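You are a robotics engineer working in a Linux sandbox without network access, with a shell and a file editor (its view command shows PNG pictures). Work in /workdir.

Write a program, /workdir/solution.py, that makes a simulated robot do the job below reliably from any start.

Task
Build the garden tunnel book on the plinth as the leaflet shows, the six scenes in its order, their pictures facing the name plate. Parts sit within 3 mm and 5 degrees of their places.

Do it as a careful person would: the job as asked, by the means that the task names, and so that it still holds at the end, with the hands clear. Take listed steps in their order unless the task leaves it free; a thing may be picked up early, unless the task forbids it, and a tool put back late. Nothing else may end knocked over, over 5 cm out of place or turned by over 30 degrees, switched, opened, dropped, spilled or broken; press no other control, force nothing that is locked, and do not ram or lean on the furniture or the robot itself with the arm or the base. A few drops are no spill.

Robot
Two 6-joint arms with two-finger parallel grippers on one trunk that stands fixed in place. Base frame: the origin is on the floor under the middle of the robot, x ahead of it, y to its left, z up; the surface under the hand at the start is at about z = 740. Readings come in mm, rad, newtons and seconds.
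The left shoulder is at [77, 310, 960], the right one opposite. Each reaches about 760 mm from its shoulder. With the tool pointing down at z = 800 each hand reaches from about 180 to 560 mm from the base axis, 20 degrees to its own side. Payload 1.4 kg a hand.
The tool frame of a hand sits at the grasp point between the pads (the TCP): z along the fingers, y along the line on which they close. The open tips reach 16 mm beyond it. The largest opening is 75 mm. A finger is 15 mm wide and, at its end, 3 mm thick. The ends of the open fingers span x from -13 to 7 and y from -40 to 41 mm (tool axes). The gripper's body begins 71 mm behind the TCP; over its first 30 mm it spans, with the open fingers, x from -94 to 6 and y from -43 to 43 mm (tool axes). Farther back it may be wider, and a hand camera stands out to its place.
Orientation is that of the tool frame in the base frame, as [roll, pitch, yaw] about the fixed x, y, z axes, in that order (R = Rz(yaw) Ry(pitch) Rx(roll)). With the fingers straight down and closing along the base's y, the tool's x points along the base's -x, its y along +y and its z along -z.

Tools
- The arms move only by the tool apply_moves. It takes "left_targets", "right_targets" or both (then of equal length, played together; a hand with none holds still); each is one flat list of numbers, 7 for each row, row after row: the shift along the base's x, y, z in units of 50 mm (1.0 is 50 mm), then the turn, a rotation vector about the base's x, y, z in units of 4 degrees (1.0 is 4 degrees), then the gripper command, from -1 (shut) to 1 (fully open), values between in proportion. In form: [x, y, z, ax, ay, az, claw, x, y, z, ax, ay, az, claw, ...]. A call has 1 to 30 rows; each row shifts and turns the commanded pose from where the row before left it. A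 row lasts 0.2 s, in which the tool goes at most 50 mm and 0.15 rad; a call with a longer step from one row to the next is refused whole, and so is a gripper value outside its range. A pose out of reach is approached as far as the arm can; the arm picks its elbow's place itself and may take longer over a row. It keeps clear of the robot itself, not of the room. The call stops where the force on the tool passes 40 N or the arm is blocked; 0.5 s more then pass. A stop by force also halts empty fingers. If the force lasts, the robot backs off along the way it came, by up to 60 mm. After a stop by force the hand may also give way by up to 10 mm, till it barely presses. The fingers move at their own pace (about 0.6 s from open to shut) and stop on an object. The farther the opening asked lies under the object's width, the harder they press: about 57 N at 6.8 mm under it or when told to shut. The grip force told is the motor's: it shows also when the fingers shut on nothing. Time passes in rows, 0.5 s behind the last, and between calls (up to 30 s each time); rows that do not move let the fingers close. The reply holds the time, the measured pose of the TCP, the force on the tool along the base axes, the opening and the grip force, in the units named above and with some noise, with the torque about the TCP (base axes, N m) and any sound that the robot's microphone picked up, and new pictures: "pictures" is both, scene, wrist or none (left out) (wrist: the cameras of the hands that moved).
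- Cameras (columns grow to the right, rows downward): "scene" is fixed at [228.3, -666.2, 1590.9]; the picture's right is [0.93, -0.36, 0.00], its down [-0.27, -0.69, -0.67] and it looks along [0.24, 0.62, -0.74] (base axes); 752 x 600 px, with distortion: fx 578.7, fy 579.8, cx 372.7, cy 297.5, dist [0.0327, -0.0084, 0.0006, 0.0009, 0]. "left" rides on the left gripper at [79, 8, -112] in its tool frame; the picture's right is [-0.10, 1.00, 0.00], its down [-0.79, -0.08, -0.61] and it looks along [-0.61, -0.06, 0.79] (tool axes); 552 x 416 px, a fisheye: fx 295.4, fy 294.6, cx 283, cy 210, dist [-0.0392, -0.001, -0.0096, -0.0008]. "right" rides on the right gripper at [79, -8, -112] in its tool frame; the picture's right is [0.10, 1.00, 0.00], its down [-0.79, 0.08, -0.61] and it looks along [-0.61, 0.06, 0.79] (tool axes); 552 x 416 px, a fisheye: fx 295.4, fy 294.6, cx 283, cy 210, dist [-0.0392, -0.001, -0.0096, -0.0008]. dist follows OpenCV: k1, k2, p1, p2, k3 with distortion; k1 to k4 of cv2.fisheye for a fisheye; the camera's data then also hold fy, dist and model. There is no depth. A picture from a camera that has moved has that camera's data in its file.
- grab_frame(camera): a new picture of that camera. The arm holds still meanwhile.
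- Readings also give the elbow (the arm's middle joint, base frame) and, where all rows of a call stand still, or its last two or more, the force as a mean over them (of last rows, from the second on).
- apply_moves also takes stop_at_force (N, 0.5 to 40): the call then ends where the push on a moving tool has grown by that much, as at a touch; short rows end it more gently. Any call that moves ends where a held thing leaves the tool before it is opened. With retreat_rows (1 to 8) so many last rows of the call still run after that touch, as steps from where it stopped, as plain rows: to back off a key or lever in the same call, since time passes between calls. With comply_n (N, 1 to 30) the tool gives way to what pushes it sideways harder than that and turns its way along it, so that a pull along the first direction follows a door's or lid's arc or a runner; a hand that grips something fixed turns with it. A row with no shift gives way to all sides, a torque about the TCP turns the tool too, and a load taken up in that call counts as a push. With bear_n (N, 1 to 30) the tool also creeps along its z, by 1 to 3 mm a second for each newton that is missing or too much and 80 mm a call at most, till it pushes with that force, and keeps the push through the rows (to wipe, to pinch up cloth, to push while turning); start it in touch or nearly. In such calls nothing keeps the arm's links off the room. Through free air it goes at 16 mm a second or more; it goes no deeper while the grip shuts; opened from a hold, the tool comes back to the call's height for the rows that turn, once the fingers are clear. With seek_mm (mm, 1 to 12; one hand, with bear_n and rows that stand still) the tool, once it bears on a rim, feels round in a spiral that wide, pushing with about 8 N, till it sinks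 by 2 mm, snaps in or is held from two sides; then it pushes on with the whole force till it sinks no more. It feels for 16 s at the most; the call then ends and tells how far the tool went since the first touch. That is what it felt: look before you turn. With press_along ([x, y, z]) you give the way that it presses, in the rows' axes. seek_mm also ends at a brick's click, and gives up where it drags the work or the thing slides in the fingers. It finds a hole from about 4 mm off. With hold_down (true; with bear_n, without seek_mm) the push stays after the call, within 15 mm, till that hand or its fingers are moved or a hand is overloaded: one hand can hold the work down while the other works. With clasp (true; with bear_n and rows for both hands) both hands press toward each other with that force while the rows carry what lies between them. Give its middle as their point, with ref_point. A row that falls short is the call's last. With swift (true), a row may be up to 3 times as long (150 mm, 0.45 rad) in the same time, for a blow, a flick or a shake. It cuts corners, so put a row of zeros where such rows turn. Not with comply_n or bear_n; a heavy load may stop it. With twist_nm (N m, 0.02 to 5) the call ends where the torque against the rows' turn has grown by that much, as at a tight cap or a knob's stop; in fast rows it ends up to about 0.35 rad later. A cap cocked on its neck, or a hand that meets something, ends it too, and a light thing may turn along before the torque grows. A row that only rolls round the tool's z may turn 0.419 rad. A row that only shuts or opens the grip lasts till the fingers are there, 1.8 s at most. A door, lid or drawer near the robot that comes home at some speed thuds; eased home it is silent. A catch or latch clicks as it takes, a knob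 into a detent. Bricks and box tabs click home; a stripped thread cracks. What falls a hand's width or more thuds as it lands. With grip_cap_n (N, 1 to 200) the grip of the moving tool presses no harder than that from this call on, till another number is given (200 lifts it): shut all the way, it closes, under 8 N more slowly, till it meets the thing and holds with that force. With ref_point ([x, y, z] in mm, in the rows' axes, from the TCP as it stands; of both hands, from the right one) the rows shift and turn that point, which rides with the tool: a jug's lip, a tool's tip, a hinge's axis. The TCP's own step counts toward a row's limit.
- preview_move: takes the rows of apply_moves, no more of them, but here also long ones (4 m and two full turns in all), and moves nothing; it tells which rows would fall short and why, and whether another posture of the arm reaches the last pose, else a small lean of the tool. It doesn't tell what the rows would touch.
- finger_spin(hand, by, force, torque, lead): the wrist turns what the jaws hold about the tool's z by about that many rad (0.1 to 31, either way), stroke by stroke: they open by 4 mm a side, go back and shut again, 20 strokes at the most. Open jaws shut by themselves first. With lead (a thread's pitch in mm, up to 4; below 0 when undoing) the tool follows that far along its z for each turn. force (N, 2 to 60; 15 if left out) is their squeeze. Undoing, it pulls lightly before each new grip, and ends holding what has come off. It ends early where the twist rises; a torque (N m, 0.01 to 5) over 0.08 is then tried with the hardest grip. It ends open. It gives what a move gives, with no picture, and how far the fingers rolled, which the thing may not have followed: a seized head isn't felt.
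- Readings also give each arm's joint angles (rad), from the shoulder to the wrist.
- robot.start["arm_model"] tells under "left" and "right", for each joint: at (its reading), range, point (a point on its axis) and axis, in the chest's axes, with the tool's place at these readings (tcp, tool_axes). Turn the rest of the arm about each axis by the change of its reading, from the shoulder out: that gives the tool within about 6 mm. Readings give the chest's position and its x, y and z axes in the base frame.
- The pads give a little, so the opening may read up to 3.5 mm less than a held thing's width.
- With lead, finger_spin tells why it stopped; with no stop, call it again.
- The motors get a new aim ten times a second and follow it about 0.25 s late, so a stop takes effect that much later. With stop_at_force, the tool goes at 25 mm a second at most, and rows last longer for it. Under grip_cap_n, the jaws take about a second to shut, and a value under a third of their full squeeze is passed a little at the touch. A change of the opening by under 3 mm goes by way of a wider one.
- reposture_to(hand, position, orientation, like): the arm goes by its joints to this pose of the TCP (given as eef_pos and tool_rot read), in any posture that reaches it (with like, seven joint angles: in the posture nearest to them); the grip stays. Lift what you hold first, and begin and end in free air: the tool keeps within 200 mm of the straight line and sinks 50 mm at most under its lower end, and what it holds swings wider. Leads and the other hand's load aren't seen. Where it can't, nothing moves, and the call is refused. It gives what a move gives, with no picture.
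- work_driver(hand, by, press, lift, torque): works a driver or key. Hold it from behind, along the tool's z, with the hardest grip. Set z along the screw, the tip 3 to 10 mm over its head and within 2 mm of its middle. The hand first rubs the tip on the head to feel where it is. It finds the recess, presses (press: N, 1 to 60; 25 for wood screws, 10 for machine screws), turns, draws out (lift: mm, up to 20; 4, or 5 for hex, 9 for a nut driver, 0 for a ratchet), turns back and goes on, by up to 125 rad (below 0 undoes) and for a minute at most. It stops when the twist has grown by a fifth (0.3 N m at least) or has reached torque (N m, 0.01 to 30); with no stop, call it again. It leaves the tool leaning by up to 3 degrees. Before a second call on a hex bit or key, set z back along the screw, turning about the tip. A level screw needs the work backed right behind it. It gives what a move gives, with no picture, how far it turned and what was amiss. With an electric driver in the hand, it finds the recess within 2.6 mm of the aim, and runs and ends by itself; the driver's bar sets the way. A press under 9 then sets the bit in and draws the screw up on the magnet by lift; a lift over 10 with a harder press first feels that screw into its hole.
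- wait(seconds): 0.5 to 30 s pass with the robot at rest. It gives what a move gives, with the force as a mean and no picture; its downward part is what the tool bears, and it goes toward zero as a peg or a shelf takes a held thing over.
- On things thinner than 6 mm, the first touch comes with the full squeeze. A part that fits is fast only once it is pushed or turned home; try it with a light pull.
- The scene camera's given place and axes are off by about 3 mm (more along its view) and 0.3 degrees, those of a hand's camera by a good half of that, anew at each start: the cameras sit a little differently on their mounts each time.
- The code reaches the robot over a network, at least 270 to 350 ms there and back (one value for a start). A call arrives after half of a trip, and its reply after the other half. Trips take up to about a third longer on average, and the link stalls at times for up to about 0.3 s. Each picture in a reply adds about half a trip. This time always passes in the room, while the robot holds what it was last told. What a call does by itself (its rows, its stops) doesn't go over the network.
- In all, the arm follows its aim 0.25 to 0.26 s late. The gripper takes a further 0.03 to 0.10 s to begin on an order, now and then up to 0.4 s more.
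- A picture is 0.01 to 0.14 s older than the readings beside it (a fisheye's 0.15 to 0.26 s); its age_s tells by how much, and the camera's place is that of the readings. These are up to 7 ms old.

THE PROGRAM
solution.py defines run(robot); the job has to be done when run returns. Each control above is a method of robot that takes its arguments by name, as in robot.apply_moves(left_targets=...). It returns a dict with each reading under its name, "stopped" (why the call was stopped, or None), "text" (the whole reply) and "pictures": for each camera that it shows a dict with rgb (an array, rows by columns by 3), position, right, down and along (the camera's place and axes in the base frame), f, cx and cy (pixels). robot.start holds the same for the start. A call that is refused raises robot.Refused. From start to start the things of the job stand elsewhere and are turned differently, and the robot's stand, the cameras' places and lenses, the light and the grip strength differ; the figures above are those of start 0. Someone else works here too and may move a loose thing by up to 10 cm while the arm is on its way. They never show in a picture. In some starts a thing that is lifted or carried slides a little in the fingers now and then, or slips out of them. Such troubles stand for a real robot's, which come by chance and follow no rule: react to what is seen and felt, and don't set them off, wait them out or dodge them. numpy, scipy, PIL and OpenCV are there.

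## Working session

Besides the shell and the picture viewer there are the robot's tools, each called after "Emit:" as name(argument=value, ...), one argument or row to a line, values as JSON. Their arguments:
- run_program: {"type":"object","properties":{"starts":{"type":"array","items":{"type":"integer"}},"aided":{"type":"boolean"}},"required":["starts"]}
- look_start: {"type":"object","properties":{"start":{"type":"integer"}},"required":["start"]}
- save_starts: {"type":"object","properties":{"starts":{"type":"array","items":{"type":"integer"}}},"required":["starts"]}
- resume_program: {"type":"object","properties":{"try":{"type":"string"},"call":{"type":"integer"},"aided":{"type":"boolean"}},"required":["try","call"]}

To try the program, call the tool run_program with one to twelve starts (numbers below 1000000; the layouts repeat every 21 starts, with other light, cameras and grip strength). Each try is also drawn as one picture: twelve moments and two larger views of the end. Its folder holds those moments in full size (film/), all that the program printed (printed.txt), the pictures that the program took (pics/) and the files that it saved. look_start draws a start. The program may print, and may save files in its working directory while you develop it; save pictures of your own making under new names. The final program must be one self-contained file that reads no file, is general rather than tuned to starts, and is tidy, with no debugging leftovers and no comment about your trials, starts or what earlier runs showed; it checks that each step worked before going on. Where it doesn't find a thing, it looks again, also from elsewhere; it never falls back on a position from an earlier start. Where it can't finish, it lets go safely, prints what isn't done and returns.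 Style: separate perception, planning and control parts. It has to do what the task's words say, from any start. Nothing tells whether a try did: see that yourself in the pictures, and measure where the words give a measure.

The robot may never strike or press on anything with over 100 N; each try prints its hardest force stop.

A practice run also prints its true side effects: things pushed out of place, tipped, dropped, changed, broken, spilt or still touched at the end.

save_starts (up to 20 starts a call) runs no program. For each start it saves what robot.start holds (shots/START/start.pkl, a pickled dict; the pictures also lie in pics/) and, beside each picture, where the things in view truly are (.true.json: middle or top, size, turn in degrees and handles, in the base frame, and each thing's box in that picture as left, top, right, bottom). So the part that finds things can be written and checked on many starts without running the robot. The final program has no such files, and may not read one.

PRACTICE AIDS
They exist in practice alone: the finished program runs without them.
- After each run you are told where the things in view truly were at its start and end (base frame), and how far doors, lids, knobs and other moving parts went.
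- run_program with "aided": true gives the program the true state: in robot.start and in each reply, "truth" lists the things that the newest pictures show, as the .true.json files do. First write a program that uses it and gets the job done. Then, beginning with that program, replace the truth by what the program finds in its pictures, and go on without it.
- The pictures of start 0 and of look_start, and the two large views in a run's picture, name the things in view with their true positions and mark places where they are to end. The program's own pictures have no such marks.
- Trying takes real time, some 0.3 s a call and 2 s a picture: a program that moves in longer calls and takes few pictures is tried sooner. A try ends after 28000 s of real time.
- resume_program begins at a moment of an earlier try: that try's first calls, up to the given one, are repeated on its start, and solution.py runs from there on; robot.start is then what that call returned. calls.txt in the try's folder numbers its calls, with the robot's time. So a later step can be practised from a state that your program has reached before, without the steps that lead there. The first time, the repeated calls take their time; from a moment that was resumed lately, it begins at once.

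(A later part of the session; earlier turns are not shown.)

View /workdir/dev/v/leaf0.png

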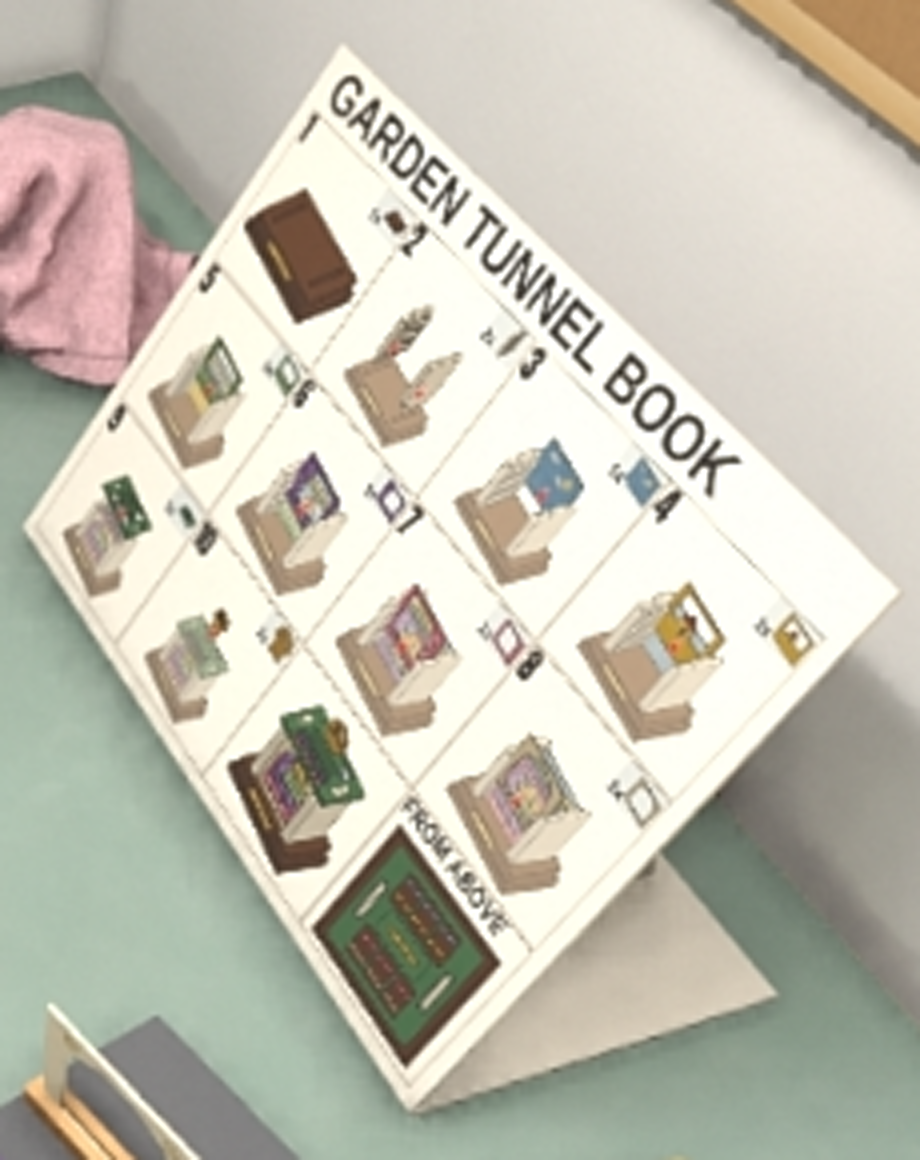

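View /workdir/dev/v/m0.png

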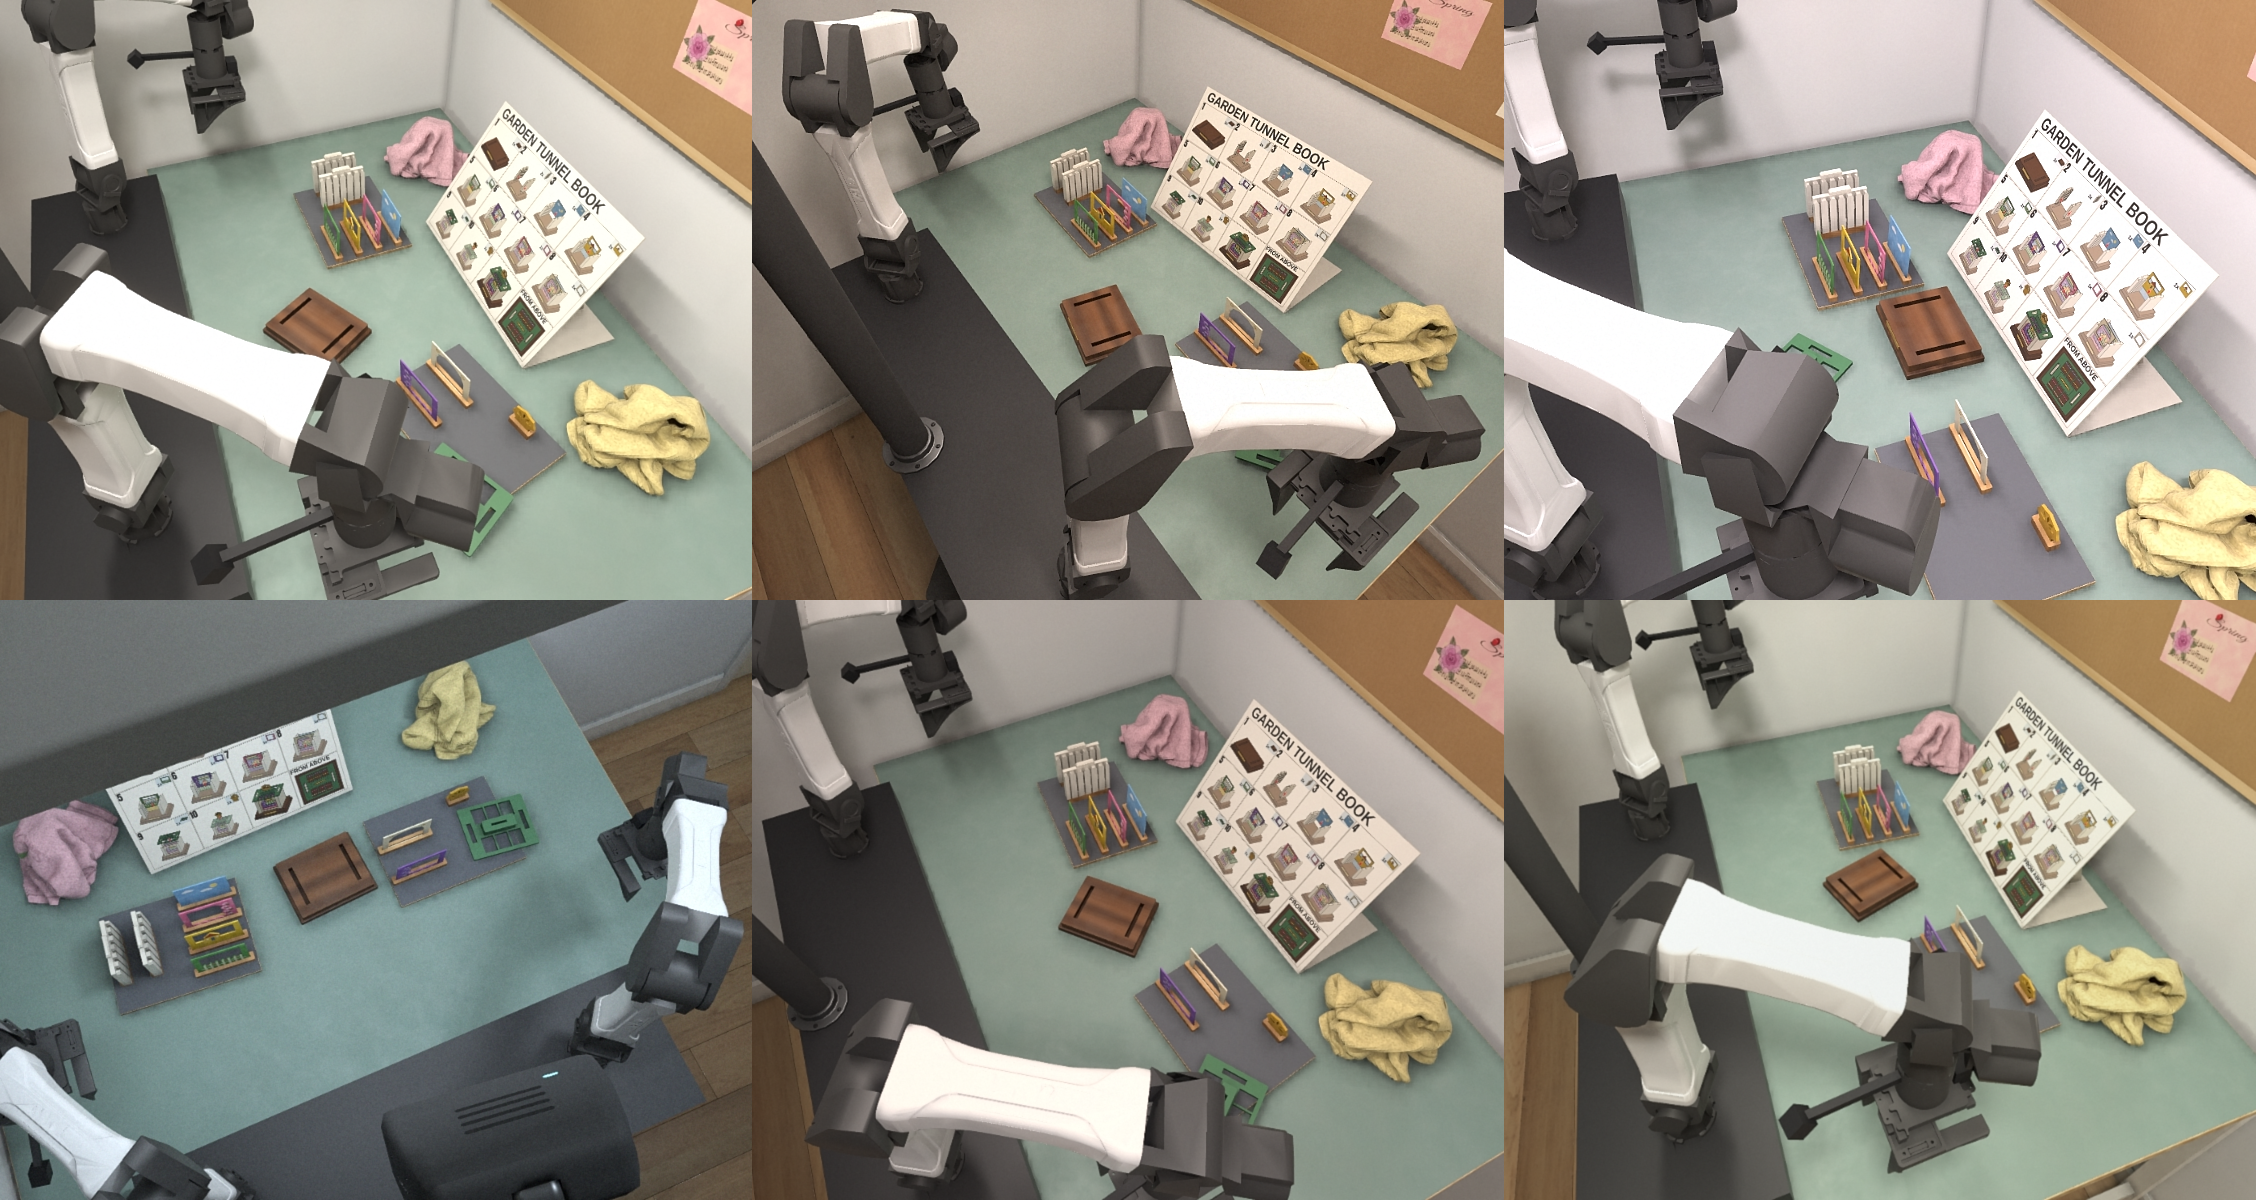

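View /workdir/dev/v/m6.png

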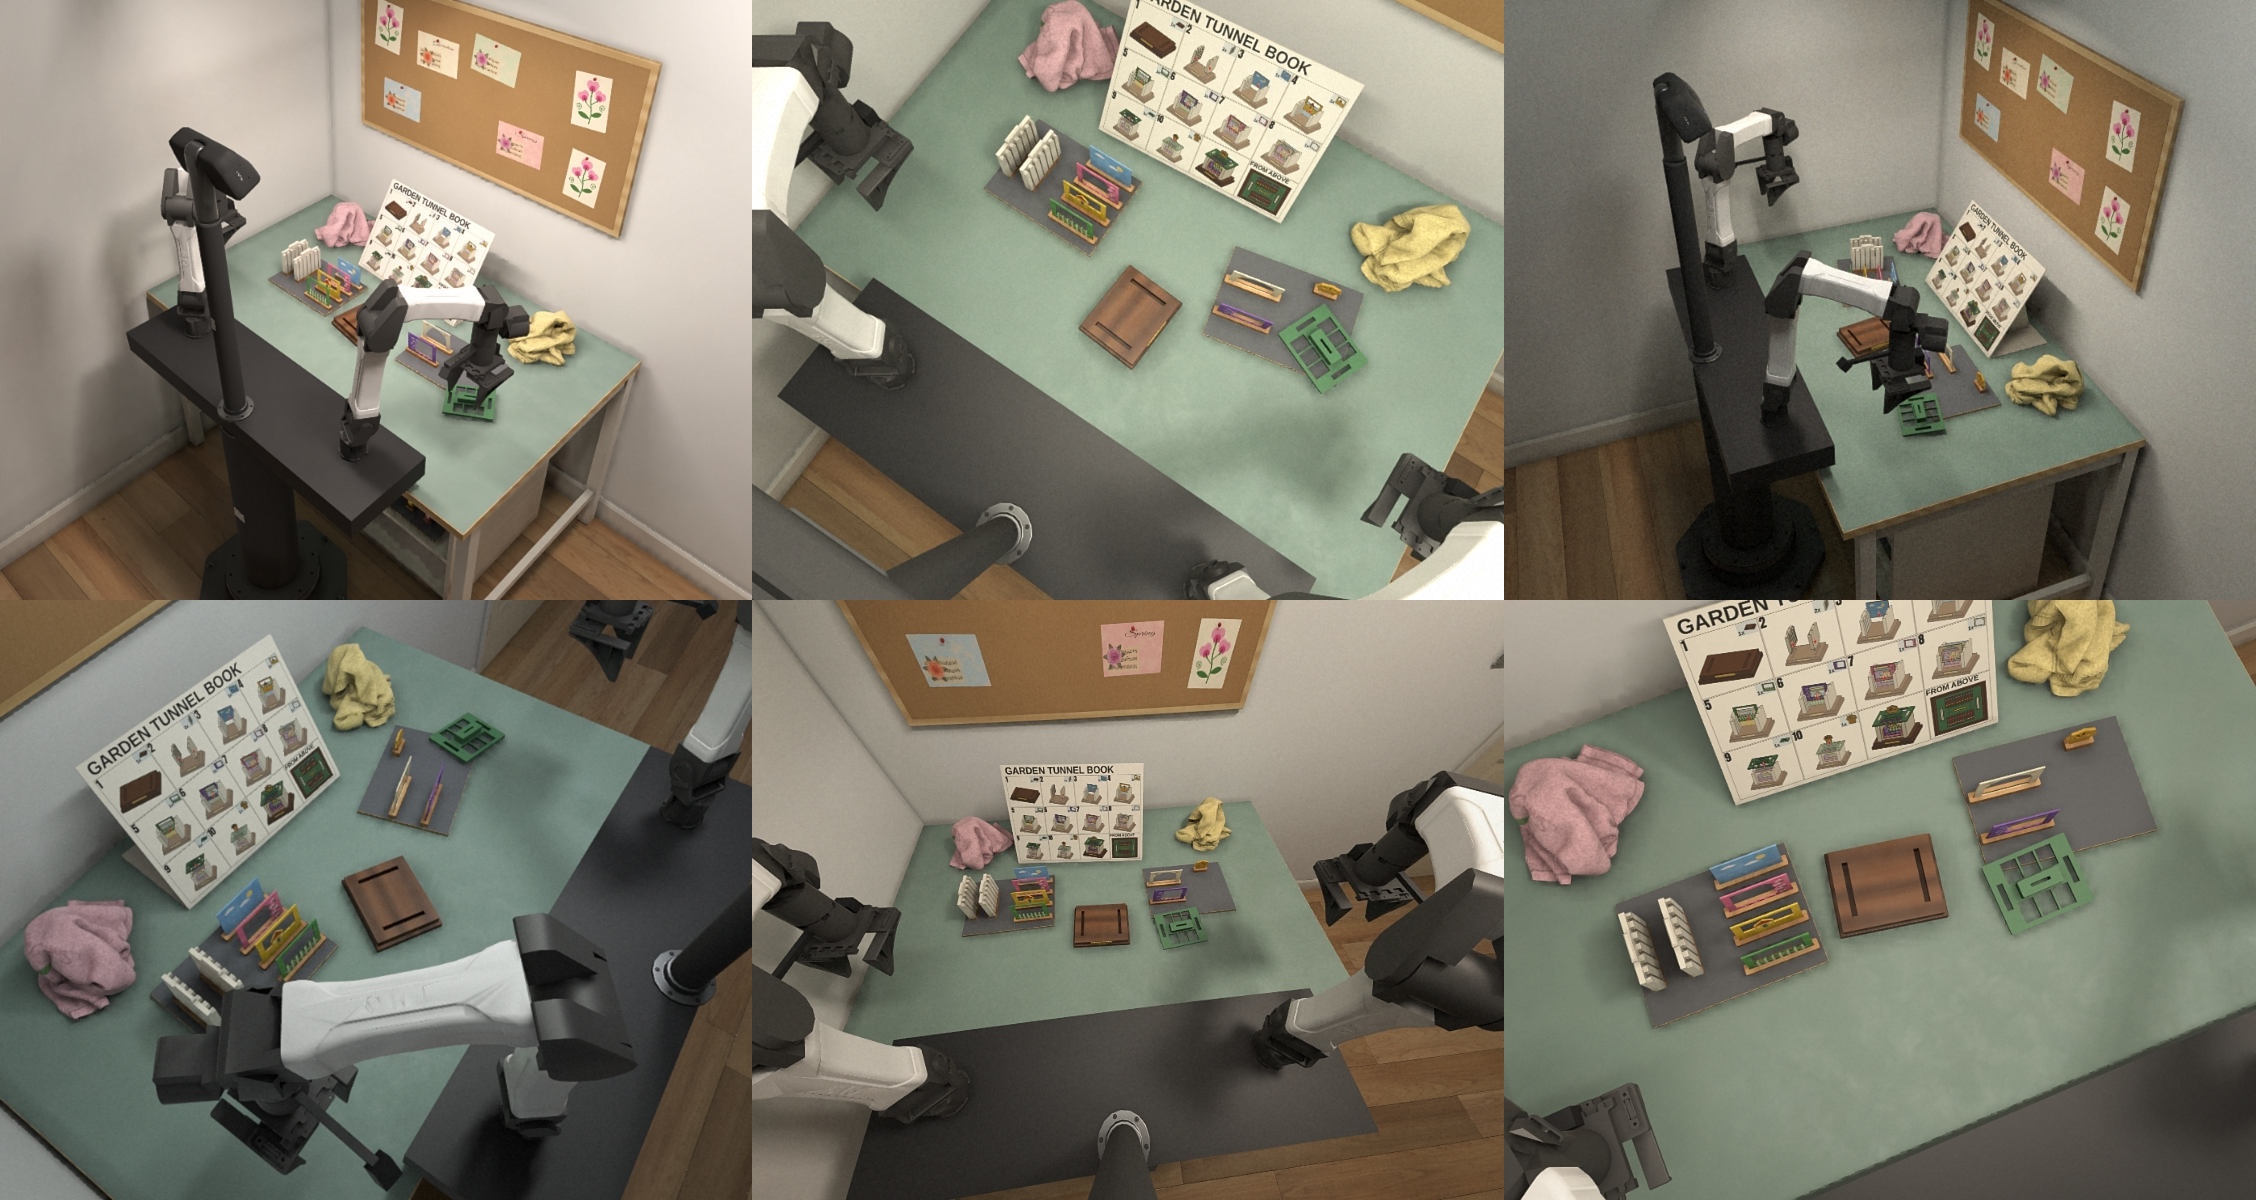

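View /workdir/dev/v/m12.png

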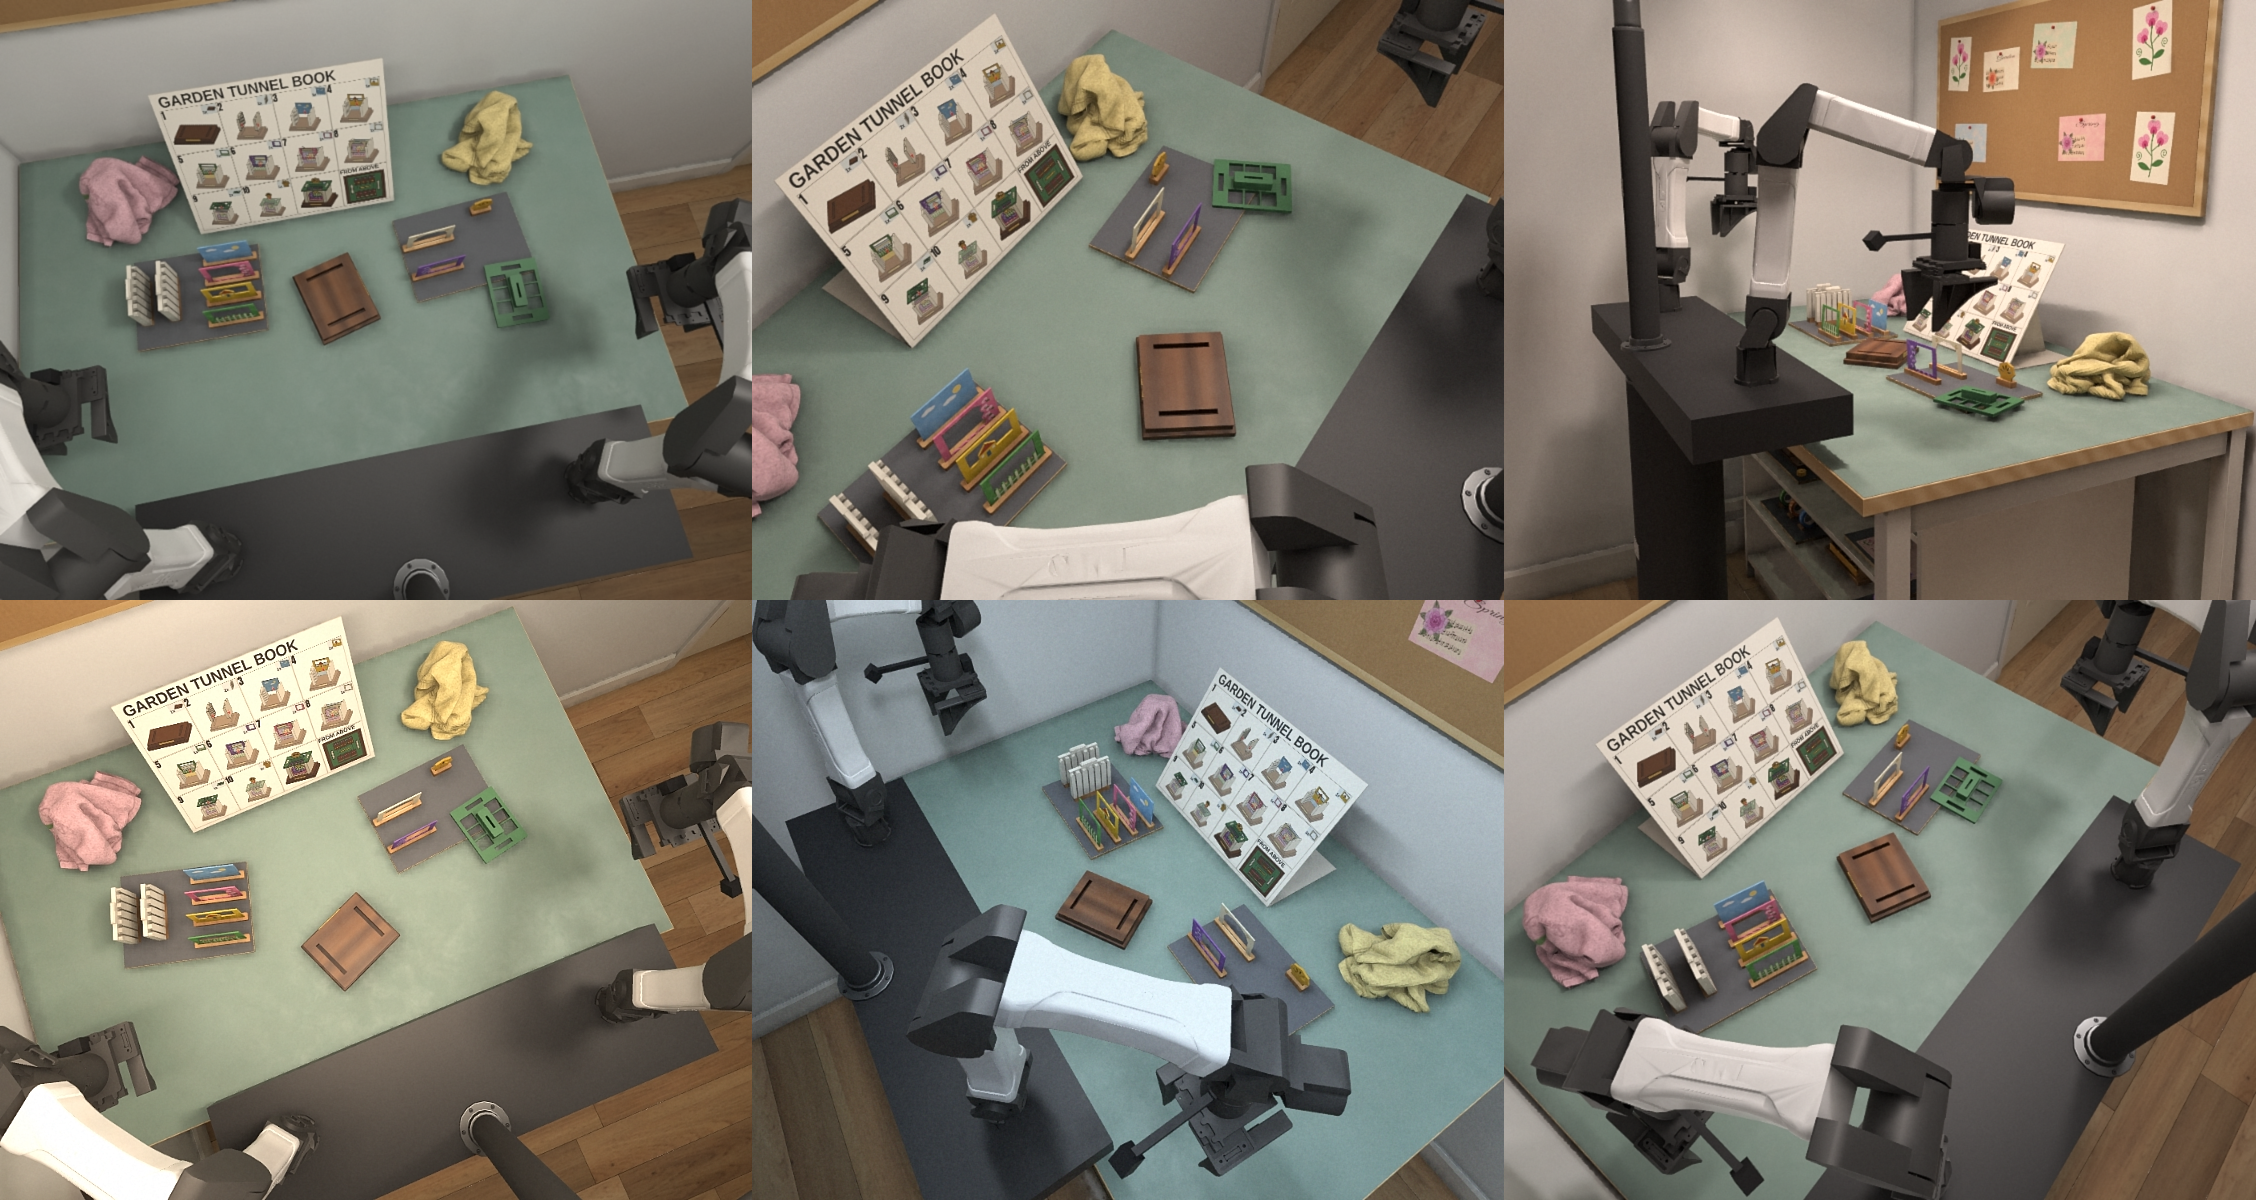

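Emit:
save_starts(
  starts=[20,21,22,23,24,25,26,27,28,29,30,31,32,33,34,35,36,37,38,39],
)

```text
shots/20: start.pkl, pics/000_scene.true.json, pics/000_right.true.json, pics/000_left.true.json
shots/21: start.pkl, pics/000_scene.true.json, pics/000_right.true.json, pics/000_left.true.json
shots/22: start.pkl, pics/000_scene.true.json, pics/000_right.true.json, pics/000_left.true.json
shots/23: start.pkl, pics/000_scene.true.json, pics/000_right.true.json, pics/000_left.true.json
shots/24: start.pkl, pics/000_scene.true.json, pics/000_right.true.json, pics/000_left.true.json
shots/25: start.pkl, pics/000_scene.true.json, pics/000_right.true.json, pics/000_left.true.json
shots/26: start.pkl, pics/000_scene.true.json, pics/000_right.true.json, pics/000_left.true.json
shots/27: start.pkl, pics/000_scene.true.json, pics/000_right.true.json, pics/000_left.true.json
shots/28: start.pkl, pics/000_scene.true.json, pics/000_right.true.json, pics/000_left.true.json
shots/29: start.pkl, pics/000_scene.true.json, pics/000_right.true.json, pics/000_left.true.json
shots/30: start.pkl, pics/000_scene.true.json, pics/000_right.true.json, pics/000_left.true.json
shots/31: start.pkl, pics/000_scene.true.json, pics/000_right.true.json, pics/000_left.true.json
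shots/32: start.pkl, pics/000_scene.true.json, pics/000_right.true.json, pics/000_left.true.json
shots/33: start.pkl, pics/000_scene.true.json, pics/000_right.true.json, pics/000_left.true.json
shots/34: start.pkl, pics/000_scene.true.json, pics/000_right.true.json, pics/000_left.true.json
shots/35: start.pkl, pics/000_scene.true.json, pics/000_right.true.json, pics/000_left.true.json
shots/36: start.pkl, pics/000_scene.true.json, pics/000_right.true.json, pics/000_left.true.json
shots/37: start.pkl, pics/000_scene.true.json, pics/000_right.true.json, pics/000_left.true.json
shots/38: start.pkl, pics/000_scene.true.json, pics/000_right.true.json, pics/000_left.true.json
shots/39: start.pkl, pics/000_scene.true.json, pics/000_right.true.json, pics/000_left.true.json
```

```bash
cd /workdir; cat > dev/tab.py <<'E'
import json,pickle
for s in range(40):
    T={}
    for c in ('scene','left','right'):
        d=json.load(open(f'shots/{s}/pics/000_{c}.true.json'))
        for t in d['things']: T.setdefault(t['name'],t)
    st=pickle.load(open(f'shots/{s}/start.pkl','rb'))
    f=lambda n:(f"{T[n]['centre']} {T[n]['yaw']:5.0f} t{T[n]['tilt']}" if n in T else 'none')
    p=st['pictures']
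    print(s,'P',f('weighted plinth'),'R',f('pergola roof'),'BL',f('board for walls and scenes'),'BR',f('board for roof and scenes'),'cam',p['scene']['position'].round(),p['scene']['f'],p['scene']['model'],p['left']['f'],p['left']['model'],p['left']['rgb'].shape, st['chest position'])
E
python3 dev/tab.py; python3 -c "
import cv2,scipy,numpy,PIL;print(cv2.__version__,scipy.__version__,numpy.__version__)
import importlib
for m in ['matplotlib','mujoco','numba','sklearn','torch']:
    try: importlib.import_module(m);print(m,'ok')
    except Exception as e: print(m,'no')
"
```

```text
0 P [371.0, -4.0, 753.0]   120 t0 R [468.0, -382.0, 760.0]   116 t8 BL [535.0, 278.0, 751.0]   -90 t0 BR [542.0, -274.0, 750.0]   -77 t0 cam [ 228. -666. 1591.] 578.7 radial 295.4 fisheye (416, 552, 3) [0.0, -0.0, 959.9]
1 P [354.0, 89.0, 753.0]  -104 t0 R [457.0, -283.0, 760.0]  -147 t0 BL [539.0, 388.0, 751.0]   -92 t0 BR [533.0, -168.0, 750.0]   -92 t0 cam [  -6. -475. 1631.] 548.3 radial 295.4 fisheye (416, 552, 3) [-0.1, -0.1, 959.9]
2 P [589.0, -8.0, 753.0]   -92 t0 R [371.0, -25.0, 751.0]    37 t0 BL [530.0, 230.0, 751.0]   -90 t0 BR [530.0, -320.0, 750.0]   -90 t0 cam [ 251. -722. 1580.] 711.9 radial 295.4 fisheye (416, 552, 3) [-0.0, 0.1, 960.0]
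3 P [546.0, -30.0, 753.0]    95 t0 R [512.0, -375.0, 760.0]    83 t0 BL [528.0, 264.0, 751.0]   -95 t0 BR [530.0, -270.0, 750.0]   -90 t0 cam [-2.000e+00  1.020e+02  2.154e+03] 800.4 radial 295.4 fisheye (416, 552, 3) [0.0, 0.1, 960.3]
4 P [455.0, 12.0, 753.0]   131 t0 R [462.0, -389.0, 760.0]  -146 t0 BL [542.0, 274.0, 751.0]   -94 t0 BR [536.0, -273.0, 750.0]   -82 t0 cam [ 227. -532. 1697.] 571.1 radial 295.4 fisheye (416, 552, 3) [-0.0, -0.0, 959.9]
5 P [456.0, 110.0, 753.0]  -162 t0 R [433.0, -275.0, 758.0]    35 t5 BL [529.0, 359.0, 751.0]   -94 t0 BR [555.0, -181.0, 750.0]   -88 t0 cam [ 202. -634. 1594.] 541.9 radial 295.4 fisheye (416, 552, 3) [0.1, 0.0, 959.9]
6 P [493.0, 85.0, 753.0]    -9 t0 R [455.0, -338.0, 760.0]   -57 t0 BL [525.0, 326.0, 751.0]   -90 t0 BR [542.0, -206.0, 750.0]   -87 t0 cam [ -786. -1177.  2303.] 800.4 radial 295.4 fisheye (416, 552, 3) [0.0, -0.1, 960.0]
7 P [371.0, 36.0, 753.0]    -5 t0 R [515.0, -296.0, 760.0]    66 t0 BL [524.0, 297.0, 751.0]   -90 t0 BR [535.0, -205.0, 750.0]   -79 t0 cam [ 150.  -92. 1828.] 581.3 radial 295.4 fisheye (416, 552, 3) [-0.2, 0.0, 959.9]
8 P [430.0, 38.0, 753.0]     7 t0 R [432.0, -308.0, 757.0]  -104 t5 BL [530.0, 316.0, 751.0]  -105 t0 BR [559.0, -213.0, 750.0]   -92 t0 cam [ -219. -1675.  2190.] 800.4 radial 295.4 fisheye (416, 552, 3) [0.2, -0.0, 959.9]
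9 P [414.0, 75.0, 753.0]   -31 t0 R [505.0, -369.0, 759.0]  -102 t6 BL [545.0, 323.0, 751.0]   -94 t0 BR [531.0, -216.0, 750.0]   -75 t0 cam [ 132.  548. 1662.] 585.1 radial 295.4 fisheye (416, 552, 3) [-0.1, 0.1, 960.1]
10 P [428.0, 11.0, 753.0]   -93 t0 R [393.0, -217.0, 756.0]   -84 t5 BL [537.0, 279.0, 751.0]   -89 t0 BR [530.0, -270.0, 750.0]   -90 t0 cam [  24.   -8. 1494.] 287.3 radial 295.4 fisheye (416, 552, 3) [0.1, 0.2, 959.9]
11 P [513.0, 73.0, 753.0]    79 t0 R [431.0, -133.0, 757.0]    91 t5 BL [537.0, 318.0, 751.0]   -91 t0 BR [550.0, -214.0, 750.0]   -97 t0 cam [ 255.  190. 1852.] 782.7 radial 295.4 fisheye (416, 552, 3) [0.0, 0.0, 959.8]
12 P [487.0, 52.0, 753.0]    15 t0 R [428.0, -313.0, 757.0]   179 t5 BL [543.0, 325.0, 751.0]   -91 t0 BR [551.0, -232.0, 750.0]   -85 t0 cam [ 136.   38. 1822.] 552.0 radial 295.4 fisheye (416, 552, 3) [0.1, -0.1, 959.9]
13 P [354.0, 28.0, 753.0]   129 t0 R [468.0, -357.0, 760.0]  -150 t0 BL [522.0, 337.0, 751.0]   -96 t0 BR [539.0, -234.0, 750.0]   -83 t0 cam [ 124.  485. 1689.] 744.0 radial 295.4 fisheye (416, 552, 3) [0.2, -0.0, 960.0]
14 P [497.0, 103.0, 753.0]    43 t0 R [495.0, -281.0, 760.0]   112 t0 BL [524.0, 380.0, 751.0]   -89 t0 BR [532.0, -170.0, 750.0]   -84 t0 cam [ -335. -1456.  1223.] 800.4 radial 295.4 fisheye (416, 552, 3) [-0.0, 0.0, 960.1]
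15 P [350.0, 97.0, 753.0]   113 t0 R [471.0, -263.0, 760.0]  -168 t0 BL [527.0, 387.0, 751.0]  -104 t0 BR [552.0, -167.0, 750.0]   -84 t0 cam [ 232.  105. 1854.] 543.8 radial 295.4 fisheye (416, 552, 3) [0.1, -0.0, 959.9]
16 P [387.0, -35.0, 753.0]   120 t0 R [418.0, -384.0, 758.0]  -148 t5 BL [533.0, 219.0, 751.0]   -93 t0 BR [537.0, -308.0, 750.0]   -92 t0 cam [ 105. -564. 1640.] 522.3 radial 295.4 fisheye (416, 552, 3) [-0.0, 0.1, 960.0]
17 P [427.0, -78.0, 753.0]   155 t0 R [421.0, -357.0, 757.0]   -83 t6 BL [534.0, 234.0, 751.0]  -110 t0 BR [539.0, -322.0, 750.0]   -86 t0 cam [  77.  382. 1706.] 573.6 radial 295.4 fisheye (416, 552, 3) [-0.0, -0.1, 960.0]
18 P [491.0, -69.0, 753.0]    10 t0 R [471.0, -445.0, 760.0]   140 t0 BL [545.0, 232.0, 751.0]   -98 t0 BR [558.0, -316.0, 750.0]   -89 t0 cam [ 266. -851. 1426.] 587.5 radial 295.4 fisheye (416, 552, 3) [0.1, 0.0, 959.8]
19 P [425.0, 47.0, 753.0]    93 t0 R [450.0, -340.0, 760.0]  -104 t0 BL [534.0, 338.0, 751.0]   -88 t0 BR [539.0, -236.0, 750.0]   -93 t0 cam [-231. -814. 2227.] 800.4 radial 295.4 fisheye (416, 552, 3) [0.0, 0.0, 960.0]
20 P [334.0, -34.0, 753.0]   -81 t0 R [398.0, -228.0, 757.0]    68 t4 BL [537.0, 208.0, 751.0]   -95 t0 BR [541.0, -305.0, 750.0]   -88 t0 cam [   8.  -10. 1789.] 800.4 radial 295.4 fisheye (416, 552, 3) [0.1, -0.0, 960.0]
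21 P [371.0, -4.0, 753.0]   120 t0 R [468.0, -382.0, 760.0]   116 t8 BL [535.0, 278.0, 751.0]   -90 t0 BR [542.0, -274.0, 750.0]   -77 t0 cam [  46. -527. 1637.] 792.3 radial 295.4 fisheye (416, 552, 3) [0.1, 0.1, 960.1]
22 P [354.0, 89.0, 753.0]  -104 t0 R [457.0, -283.0, 760.0]  -147 t0 BL [539.0, 388.0, 751.0]   -92 t0 BR [533.0, -168.0, 750.0]   -92 t0 cam [ 186.  620. 1648.] 694.0 radial 295.4 fisheye (416, 552, 3) [-0.1, 0.1, 960.0]
23 P [589.0, -8.0, 753.0]   -92 t0 R [371.0, -25.0, 751.0]    37 t0 BL [530.0, 230.0, 751.0]   -90 t0 BR [530.0, -320.0, 750.0]   -90 t0 cam [ -83. -708. 1918.] 782.3 radial 295.4 fisheye (416, 552, 3) [-0.0, -0.0, 960.1]
24 P [546.0, -31.0, 753.0]    95 t0 R [512.0, -375.0, 760.0]    83 t0 BL [528.0, 264.0, 751.0]   -95 t0 BR [530.0, -270.0, 750.0]   -90 t0 cam [ 267. -769. 1504.] 620.4 radial 295.4 fisheye (416, 552, 3) [-0.1, -0.1, 959.9]
25 P [455.0, 12.0, 753.0]   131 t0 R [462.0, -389.0, 760.0]  -146 t0 BL [542.0, 274.0, 751.0]   -94 t0 BR [536.0, -273.0, 750.0]   -82 t0 cam [ -76. -947. 2249.] 800.4 radial 295.4 fisheye (416, 552, 3) [0.0, -0.0, 959.8]
26 P [456.0, 110.0, 753.0]  -162 t0 R [433.0, -275.0, 758.0]    35 t5 BL [530.0, 359.0, 751.0]   -94 t0 BR [555.0, -181.0, 750.0]   -88 t0 cam [ 247.  300. 1810.] 672.0 radial 295.4 fisheye (416, 552, 3) [-0.1, 0.1, 960.0]
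27 P [493.0, 85.0, 753.0]    -9 t0 R [455.0, -338.0, 760.0]   -57 t0 BL [525.0, 326.0, 751.0]   -90 t0 BR [542.0, -206.0, 750.0]   -87 t0 cam [ 119.  543. 1651.] 572.5 radial 295.4 fisheye (416, 552, 3) [-0.1, 0.0, 960.1]
28 P [371.0, 36.0, 753.0]    -5 t0 R [515.0, -296.0, 760.0]    66 t0 BL [524.0, 297.0, 751.0]   -90 t0 BR [535.0, -205.0, 750.0]   -79 t0 cam [ 133. -208. 1798.] 692.7 radial 295.4 fisheye (416, 552, 3) [-0.2, 0.1, 960.0]
29 P [430.0, 38.0, 753.0]     7 t0 R [432.0, -308.0, 757.0]  -104 t5 BL [530.0, 316.0, 751.0]  -105 t0 BR [559.0, -213.0, 750.0]   -92 t0 cam [-418. -858. 2053.] 800.4 radial 295.4 fisheye (416, 552, 3) [0.2, -0.1, 960.1]
30 P [414.0, 76.0, 753.0]   -31 t0 R [506.0, -369.0, 759.0]  -102 t6 BL [544.0, 323.0, 751.0]   -94 t0 BR [531.0, -216.0, 750.0]   -75 t0 cam [-519. -916. 1995.] 800.4 radial 295.4 fisheye (416, 552, 3) [0.0, 0.1, 959.9]
31 P [428.0, 11.0, 753.0]   -93 t0 R [393.0, -217.0, 756.0]   -84 t5 BL [537.0, 279.0, 751.0]   -89 t0 BR [530.0, -270.0, 750.0]   -90 t0 cam [  60. -422. 1705.] 512.6 radial 295.4 fisheye (416, 552, 3) [-0.0, 0.0, 960.0]
32 P [513.0, 73.0, 753.0]    80 t0 R [431.0, -133.0, 757.0]    91 t5 BL [537.0, 318.0, 751.0]   -91 t0 BR [550.0, -214.0, 750.0]   -97 t0 cam [ 146.  -74. 1828.] 601.3 radial 295.4 fisheye (416, 552, 3) [0.0, -0.2, 959.9]
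33 P [487.0, 52.0, 753.0]    15 t0 R [428.0, -313.0, 757.0]   179 t5 BL [543.0, 325.0, 751.0]   -91 t0 BR [551.0, -232.0, 750.0]   -85 t0 cam [ 118. -606. 1585.] 530.9 radial 295.4 fisheye (416, 552, 3) [-0.0, -0.1, 959.9]
34 P [354.0, 28.0, 753.0]   129 t0 R [468.0, -357.0, 760.0]  -150 t0 BL [522.0, 337.0, 751.0]   -96 t0 BR [539.0, -234.0, 750.0]   -83 t0 cam [  57. -421. 1693.] 504.0 radial 295.4 fisheye (416, 552, 3) [0.1, -0.2, 960.1]
35 P [497.0, 103.0, 753.0]    43 t0 R [495.0, -281.0, 760.0]   112 t0 BL [524.0, 380.0, 751.0]   -89 t0 BR [532.0, -170.0, 750.0]   -84 t0 cam [ 118. -454. 1677.] 692.2 radial 295.4 fisheye (416, 552, 3) [0.0, -0.1, 959.9]
36 P [350.0, 97.0, 753.0]   113 t0 R [471.0, -263.0, 760.0]  -168 t0 BL [527.0, 387.0, 751.0]  -104 t0 BR [552.0, -167.0, 750.0]   -84 t0 cam [ 117. -161. 1805.] 505.1 radial 295.4 fisheye (416, 552, 3) [0.1, 0.2, 960.1]
37 P [387.0, -35.0, 753.0]   120 t0 R [418.0, -384.0, 758.0]  -148 t5 BL [533.0, 219.0, 751.0]   -93 t0 BR [537.0, -308.0, 750.0]   -92 t0 cam [  -7. -882. 1802.] 800.4 radial 295.4 fisheye (416, 552, 3) [-0.1, 0.1, 959.9]
38 P [427.0, -78.0, 753.0]   155 t0 R [421.0, -357.0, 757.0]   -83 t6 BL [534.0, 234.0, 751.0]  -110 t0 BR [539.0, -322.0, 750.0]   -86 t0 cam [  95.  425. 1656.] 563.3 radial 295.4 fisheye (416, 552, 3) [-0.2, 0.0, 959.9]
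39 P [491.0, -69.0, 753.0]    10 t0 R [471.0, -445.0, 760.0]   140 t0 BL [545.0, 232.0, 751.0]   -98 t0 BR [558.0, -316.0, 750.0]   -89 t0 cam [  12.  352. 1676.] 671.2 radial 295.4 fisheye (416, 552, 3) [0.0, 0.1, 960.1]
4.12.0 1.16.1 2.3.5
matplotlib no
mujoco ok
numba no
sklearn no
torch no
```

```bash
cd /workdir; cat > dev/base.py <<'E'
import numpy as np, pickle, os, sys, time
from scipy.spatial.transform import Rotation as Rot
DOWN=np.array([[-1.,0,0],[0,1,0],[0,0,-1]])
def rz(d): return Rot.from_euler('z',d,degrees=True).as_matrix()
def ry(d): return Rot.from_euler('y',d,degrees=True).as_matrix()
def rx(d): return Rot.from_euler('x',d,degrees=True).as_matrix()
class R0:
    def __init__(s,robot):
        s.r=robot; s.last=robot.start; s.log=[('start',robot.start)]
        s.cmd={h:s.pose(h) for h in ('left','right')}; s.claw={'left':1.,'right':1.}
    def pose(s,h):
        return np.array(s.last[h+'_eef_pos'],float),Rot.from_euler('xyz',s.last[h+'_tool_rot']).as_matrix()
    def rows(s,h,p,R,claw=None,step=40,rest=0,n=None):
        p0,Ra=s.cmd[h]
        if claw is not None: s.claw[h]=claw
        d=np.array(p,float)-p0; w=Rot.from_matrix(R@Ra.T).as_rotvec()
        n=n or int(max(1,np.ceil(np.linalg.norm(d)/step),np.ceil(np.linalg.norm(w)/0.13)))
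        s.cmd[h]=(np.array(p,float),R)
        return [list(d/n/50)+list(np.degrees(w)/n/4)+[s.claw[h]]]*n+[[0]*6+[s.claw[h]]]*rest
    def go(s,h,p,R,claw=None,step=40,rest=0,tag='',**kw):
        rows=s.rows(h,p,R,claw,step,rest)
        for i in range(0,len(rows),30):
            s.last=s.r.apply_moves(**{h+'_targets':[float(x) for r in rows[i:i+30] for x in r]},**kw)
        s.log.append((tag,s.last))
        pm,Rm=s.pose(h)
        print(tag,h,'t',s.last['time_s'],'cmd',np.round(p,1),'err',np.round(pm-p,1),np.round(np.degrees(Rot.from_matrix(Rm@R.T).as_rotvec()),2),'F',s.last[h+'_ft_force'],'op',s.last[h+'_opening'],'stop',s.last['stopped'])
        return s.last
    def shot(s,c,tag=''):
        r=s.r.grab_frame(camera=c); s.log.append((tag,r)); return r
    def save(s):
        pickle.dump(s.log,open('log.pkl','wb'))
E
cat dev/base.py > solution.py; cat >> solution.py <<'E'
def run(robot):
    print(os.getcwd(), os.path.exists('/workdir/dev/base.py'), [m for m in dir(robot) if not m.startswith('_')])
    a=R0(robot)
    def look(h,target,yaw,pitch,dist,tag):
        # camera at dist from target, ray through a point 12 deg above the optical axis
        R=rz(yaw)@ry(-pitch)@DOWN
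        ray=R@np.array([-np.sin(np.radians(25)),0,np.cos(np.radians(25))])
        cam=np.array(target)-dist*ray
        p=cam-R@np.array([79,0,-112])
        a.go(h,p,R,rest=2,tag=tag)
        r=a.shot(h,tag)
        return r
    r=look('left',[535,350,800],0,0,260,'walls0'); print(r['text']); print(r.keys()); print(a.last['text'])
    look('left',[535,325,800],60,10,230,'walls1')
    look('left',[535,380,800],-60,10,230,'walls2')
    look('left',[520,208,800],0,15,240,'scenes0')
    look('left',[520,208,800],-60,0,240,'scenes1')
    look('left',[428,11,766],-30,0,220,'plinth0')
    look('left',[428,11,766],-30,0,180,'plinth1')
    look('left',[428,11,766],0,30,190,'plinth2')
    look('left',[428,11,766],-90,25,190,'plinth3')
    look('left',[700,100,900],-10,45,220,'leaf0')
    look('left',[700,0,830],-20,35,200,'leaf1')
    a.go('left',[270,450,960],DOWN)
    look('right',[393,-217,760],0,0,200,'roof0')
    look('right',[393,-217,760],0,30,180,'roof1')
    look('right',[393,-217,760],70,30,180,'roof2')
    look('right',[596,-328,775],0,25,180,'crest0')
    look('right',[596,-328,775],-50,25,180,'crest1')
    look('right',[520,-198,790],0,25,220,'sc2')
    look('right',[520,-198,790],70,15,220,'sc3')
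    look('right',[700,-80,830],20,35,200,'leaf2')
    a.save()
E
```

```text
(no output)
```

Emit:
run_program(
  starts=[10],
  aided=true,
)

```text
start 10: the program ran to its end; ended at 67 s after 39 calls; force stops 0; side effects: none; picture: runs/004_start10/film.png
truly, at the start (base frame, mm): weighted plinth middle [428.0, 11.0, 753.0], turned -93.0 degrees; grooved wall middle [535.0, 380.0, 799.0], turned -89.0 degrees; grooved wall middle [536.0, 325.0, 799.0], turned -89.0 degrees; blue sky scene middle [606.0, 210.0, 786.0], turned -89.0 degrees; yellow cottage scene middle [518.0, 209.0, 786.0], turned -89.0 degrees; green fence scene middle [474.0, 208.0, 786.0], turned -89.0 degrees; purple vine scene middle [484.0, -198.0, 786.0], turned -90.0 degrees; pink blossom scene middle [562.0, 209.0, 786.0], turned -89.0 degrees; cream arch scene middle [550.0, -198.0, 786.0], turned -90.0 degrees; pergola roof middle [393.0, -217.0, 756.0], turned -84.0 degrees; gold crest middle [596.0, -328.0, 772.0], turned -90.0 degrees; board for walls and scenes middle [537.0, 279.0, 751.0], turned -89.0 degrees; board for roof and scenes middle [530.0, -270.0, 750.0], turned -90.0 degrees
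truly, at the end (base frame, mm): weighted plinth middle [428.0, 11.0, 753.0], turned -93.0 degrees; grooved wall middle [535.0, 380.0, 799.0], turned -89.0 degrees; grooved wall middle [536.0, 325.0, 799.0], turned -89.0 degrees; blue sky scene middle [606.0, 210.0, 786.0], turned -89.0 degrees; yellow cottage scene middle [518.0, 209.0, 786.0], turned -89.0 degrees; green fence scene middle [474.0, 208.0, 786.0], turned -89.0 degrees; purple vine scene middle [490.0, -198.0, 786.0], turned -90.0 degrees; pink blossom scene middle [562.0, 209.0, 786.0], turned -89.0 degrees; cream arch scene middle [550.0, -198.0, 786.0], turned -90.0 degrees; pergola roof middle [393.0, -217.0, 756.0], turned -84.0 degrees; gold crest middle [596.0, -328.0, 772.0], turned -90.0 degrees; tunnel book leaflet middle [777.0, 55.0, 873.0], turned -95.0 degrees; board for roof and scenes middle [530.0, -270.0, 750.0], turned -90.0 degrees; yellow t-shirt middle [781.0, -396.0, 774.0], its own corners (two of the hem, then the upper outer ends) [[758.0, -426.0, 741.0], [769.0, -368.0, 741.0], [748.0, -301.0, 741.0], [824.0, -446.0, 741.0]], the middle of its top edge [784.0, -361.0, 800.0], 17% lying open; board for walls and scenes middle [537.0, 279.0, 751.0], turned -89.0 degrees
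 -2.269]
chest position: [0.1, 0.2, 959.9]
chest axes: [[1.0, -0.0001, 0.0], [0.0001, 1.0, 0.0], [0.0, 0.0, 1.0]]
head pan, tilt: [-0.117, 0.984]
walls1 left t 5.6 cmd [517.7 295.  891.8] err [-12.4   3.7   1. ] [ 0.08  0.32 -0.67] F [3.5, 0.1, 0.4] op 75.0 stop None
walls2 left t 10.7 cmd [517.7 410.  891.8] err [-10.9   5.5   3.8] [ 0.28 -0.53  0.08] F [-0.5, -1.1, -0.4] op 75.0 stop None
scenes0 left t 14.2 cmd [471.  208.  896.1] err [-13.2   5.4  -0.5] [ 0.09 -0.01 -0.47] F [2.8, -1.6, -0.1] op 75.0 stop None
scenes1 left t 17.7 cmd [508.8 227.4 905.5] err [-12.    5.7   3.1] [-0.49 -0.52  0.09] F [-4.5, 2.0, -1.5] op 75.0 stop None
plinth0 left t 20.5 cmd [415.9  18.  853.4] err [-12.9   6.9   2.8] [-0.17 -0.1  -0.57] F [2.2, -0.9, 0.2] op 75.0 stop None
plinth1 left t 22.6 cmd [430.5   9.5 817.1] err [-12.6   6.3   4.3] [-0.22 -0.2  -0.34] F [-2.2, 1.0, -0.9] op 75.0 stop None
plinth2 left t 25.5 cmd [396.8  11.  817.5] err [-12.8   7.9   0.7] [ 0.08  0.09 -0.5 ] F [2.3, -1.5, -1.4] op 75.0 stop None
plinth3 left t 29.7 cmd [428.   37.6 820. ] err [-11.4   5.2   3.8] [ 0.02 -0.55  0.27] F [-2.2, 1.1, 1.0] op 75.0 stop None
leaf0 left t 33.8 cmd [629.4 112.4 951.9] err [-12.4   4.9   4.5] [-0.22 -0.87 -0.87] F [-4.6, 1.6, -0.7] op 75.0 stop None
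leaf1 left t 35.7 cmd [658.4  15.1 883.6] err [-19.4  39.5  31.5] [-1.68 -4.95  3.98] F [-2.5, 0.7, 0.4] op 75.0 stop None
 left t 40.1 cmd [270 450 960] err [-23.5  41.1  26. ] [ 1.97 -4.08  2.85] F [-1.7, -1.5, -1.9] op 75.0 stop None
roof0 right t 43.1 cmd [ 387.5 -217.   829.3] err [-2.6  1.7  0.4] [-0.04  0.29  0.49] F [-1.7, -0.4, 0.3] op 75.0 stop None
roof1 right t 45.8 cmd [ 370.  -217.   805.7] err [-1.5  1.1 -0.6] [0.18 0.38 0.59] F [1.7, -0.6, -0.9] op 75.0 stop None
roof2 right t 49.5 cmd [ 385.1 -238.6  805.7] err [ 0.6 -1.1  1.4] [-0.04 -0.33 -0.2 ] F [-1.5, 0.6, 0.9] op 75.0 stop None
crest0 right t 53.3 cmd [ 577.  -328.   822.6] err [1.3 1.6 0.3] [-0.02 -0.38  0.25] F [-3.2, 0.9, 1.4] op 75.0 stop None
crest1 right t 56.4 cmd [ 583.8 -313.5  822.6] err [-0.4  0.9  1.5] [ 0.37 -0.14  0.34] F [-5.6, -0.8, 1.2] op 75.0 stop None
sc2 right t 59.4 cmd [ 470.4 -198.   863.3] err [-0.1 -1.5  0.1] [-0.03  0.13 -0.22] F [-2.5, -1.0, -0.1] op 75.0 stop None
sc3 right t 63.1 cmd [ 507.6 -231.9  870.8] err [ 0.6 -0.4  0.6] [-0.13 -0.05 -0.32] F [-4.1, -0.3, -0.3] op 75.0 stop None
leaf2 right t 66.0 cmd [658.4 -95.1 883.6] err [-25.8 -19.4 -11. ] [-2.01  3.37  6.46] F [3.8, 1.4, -2.8] op 75.0 stop None
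```

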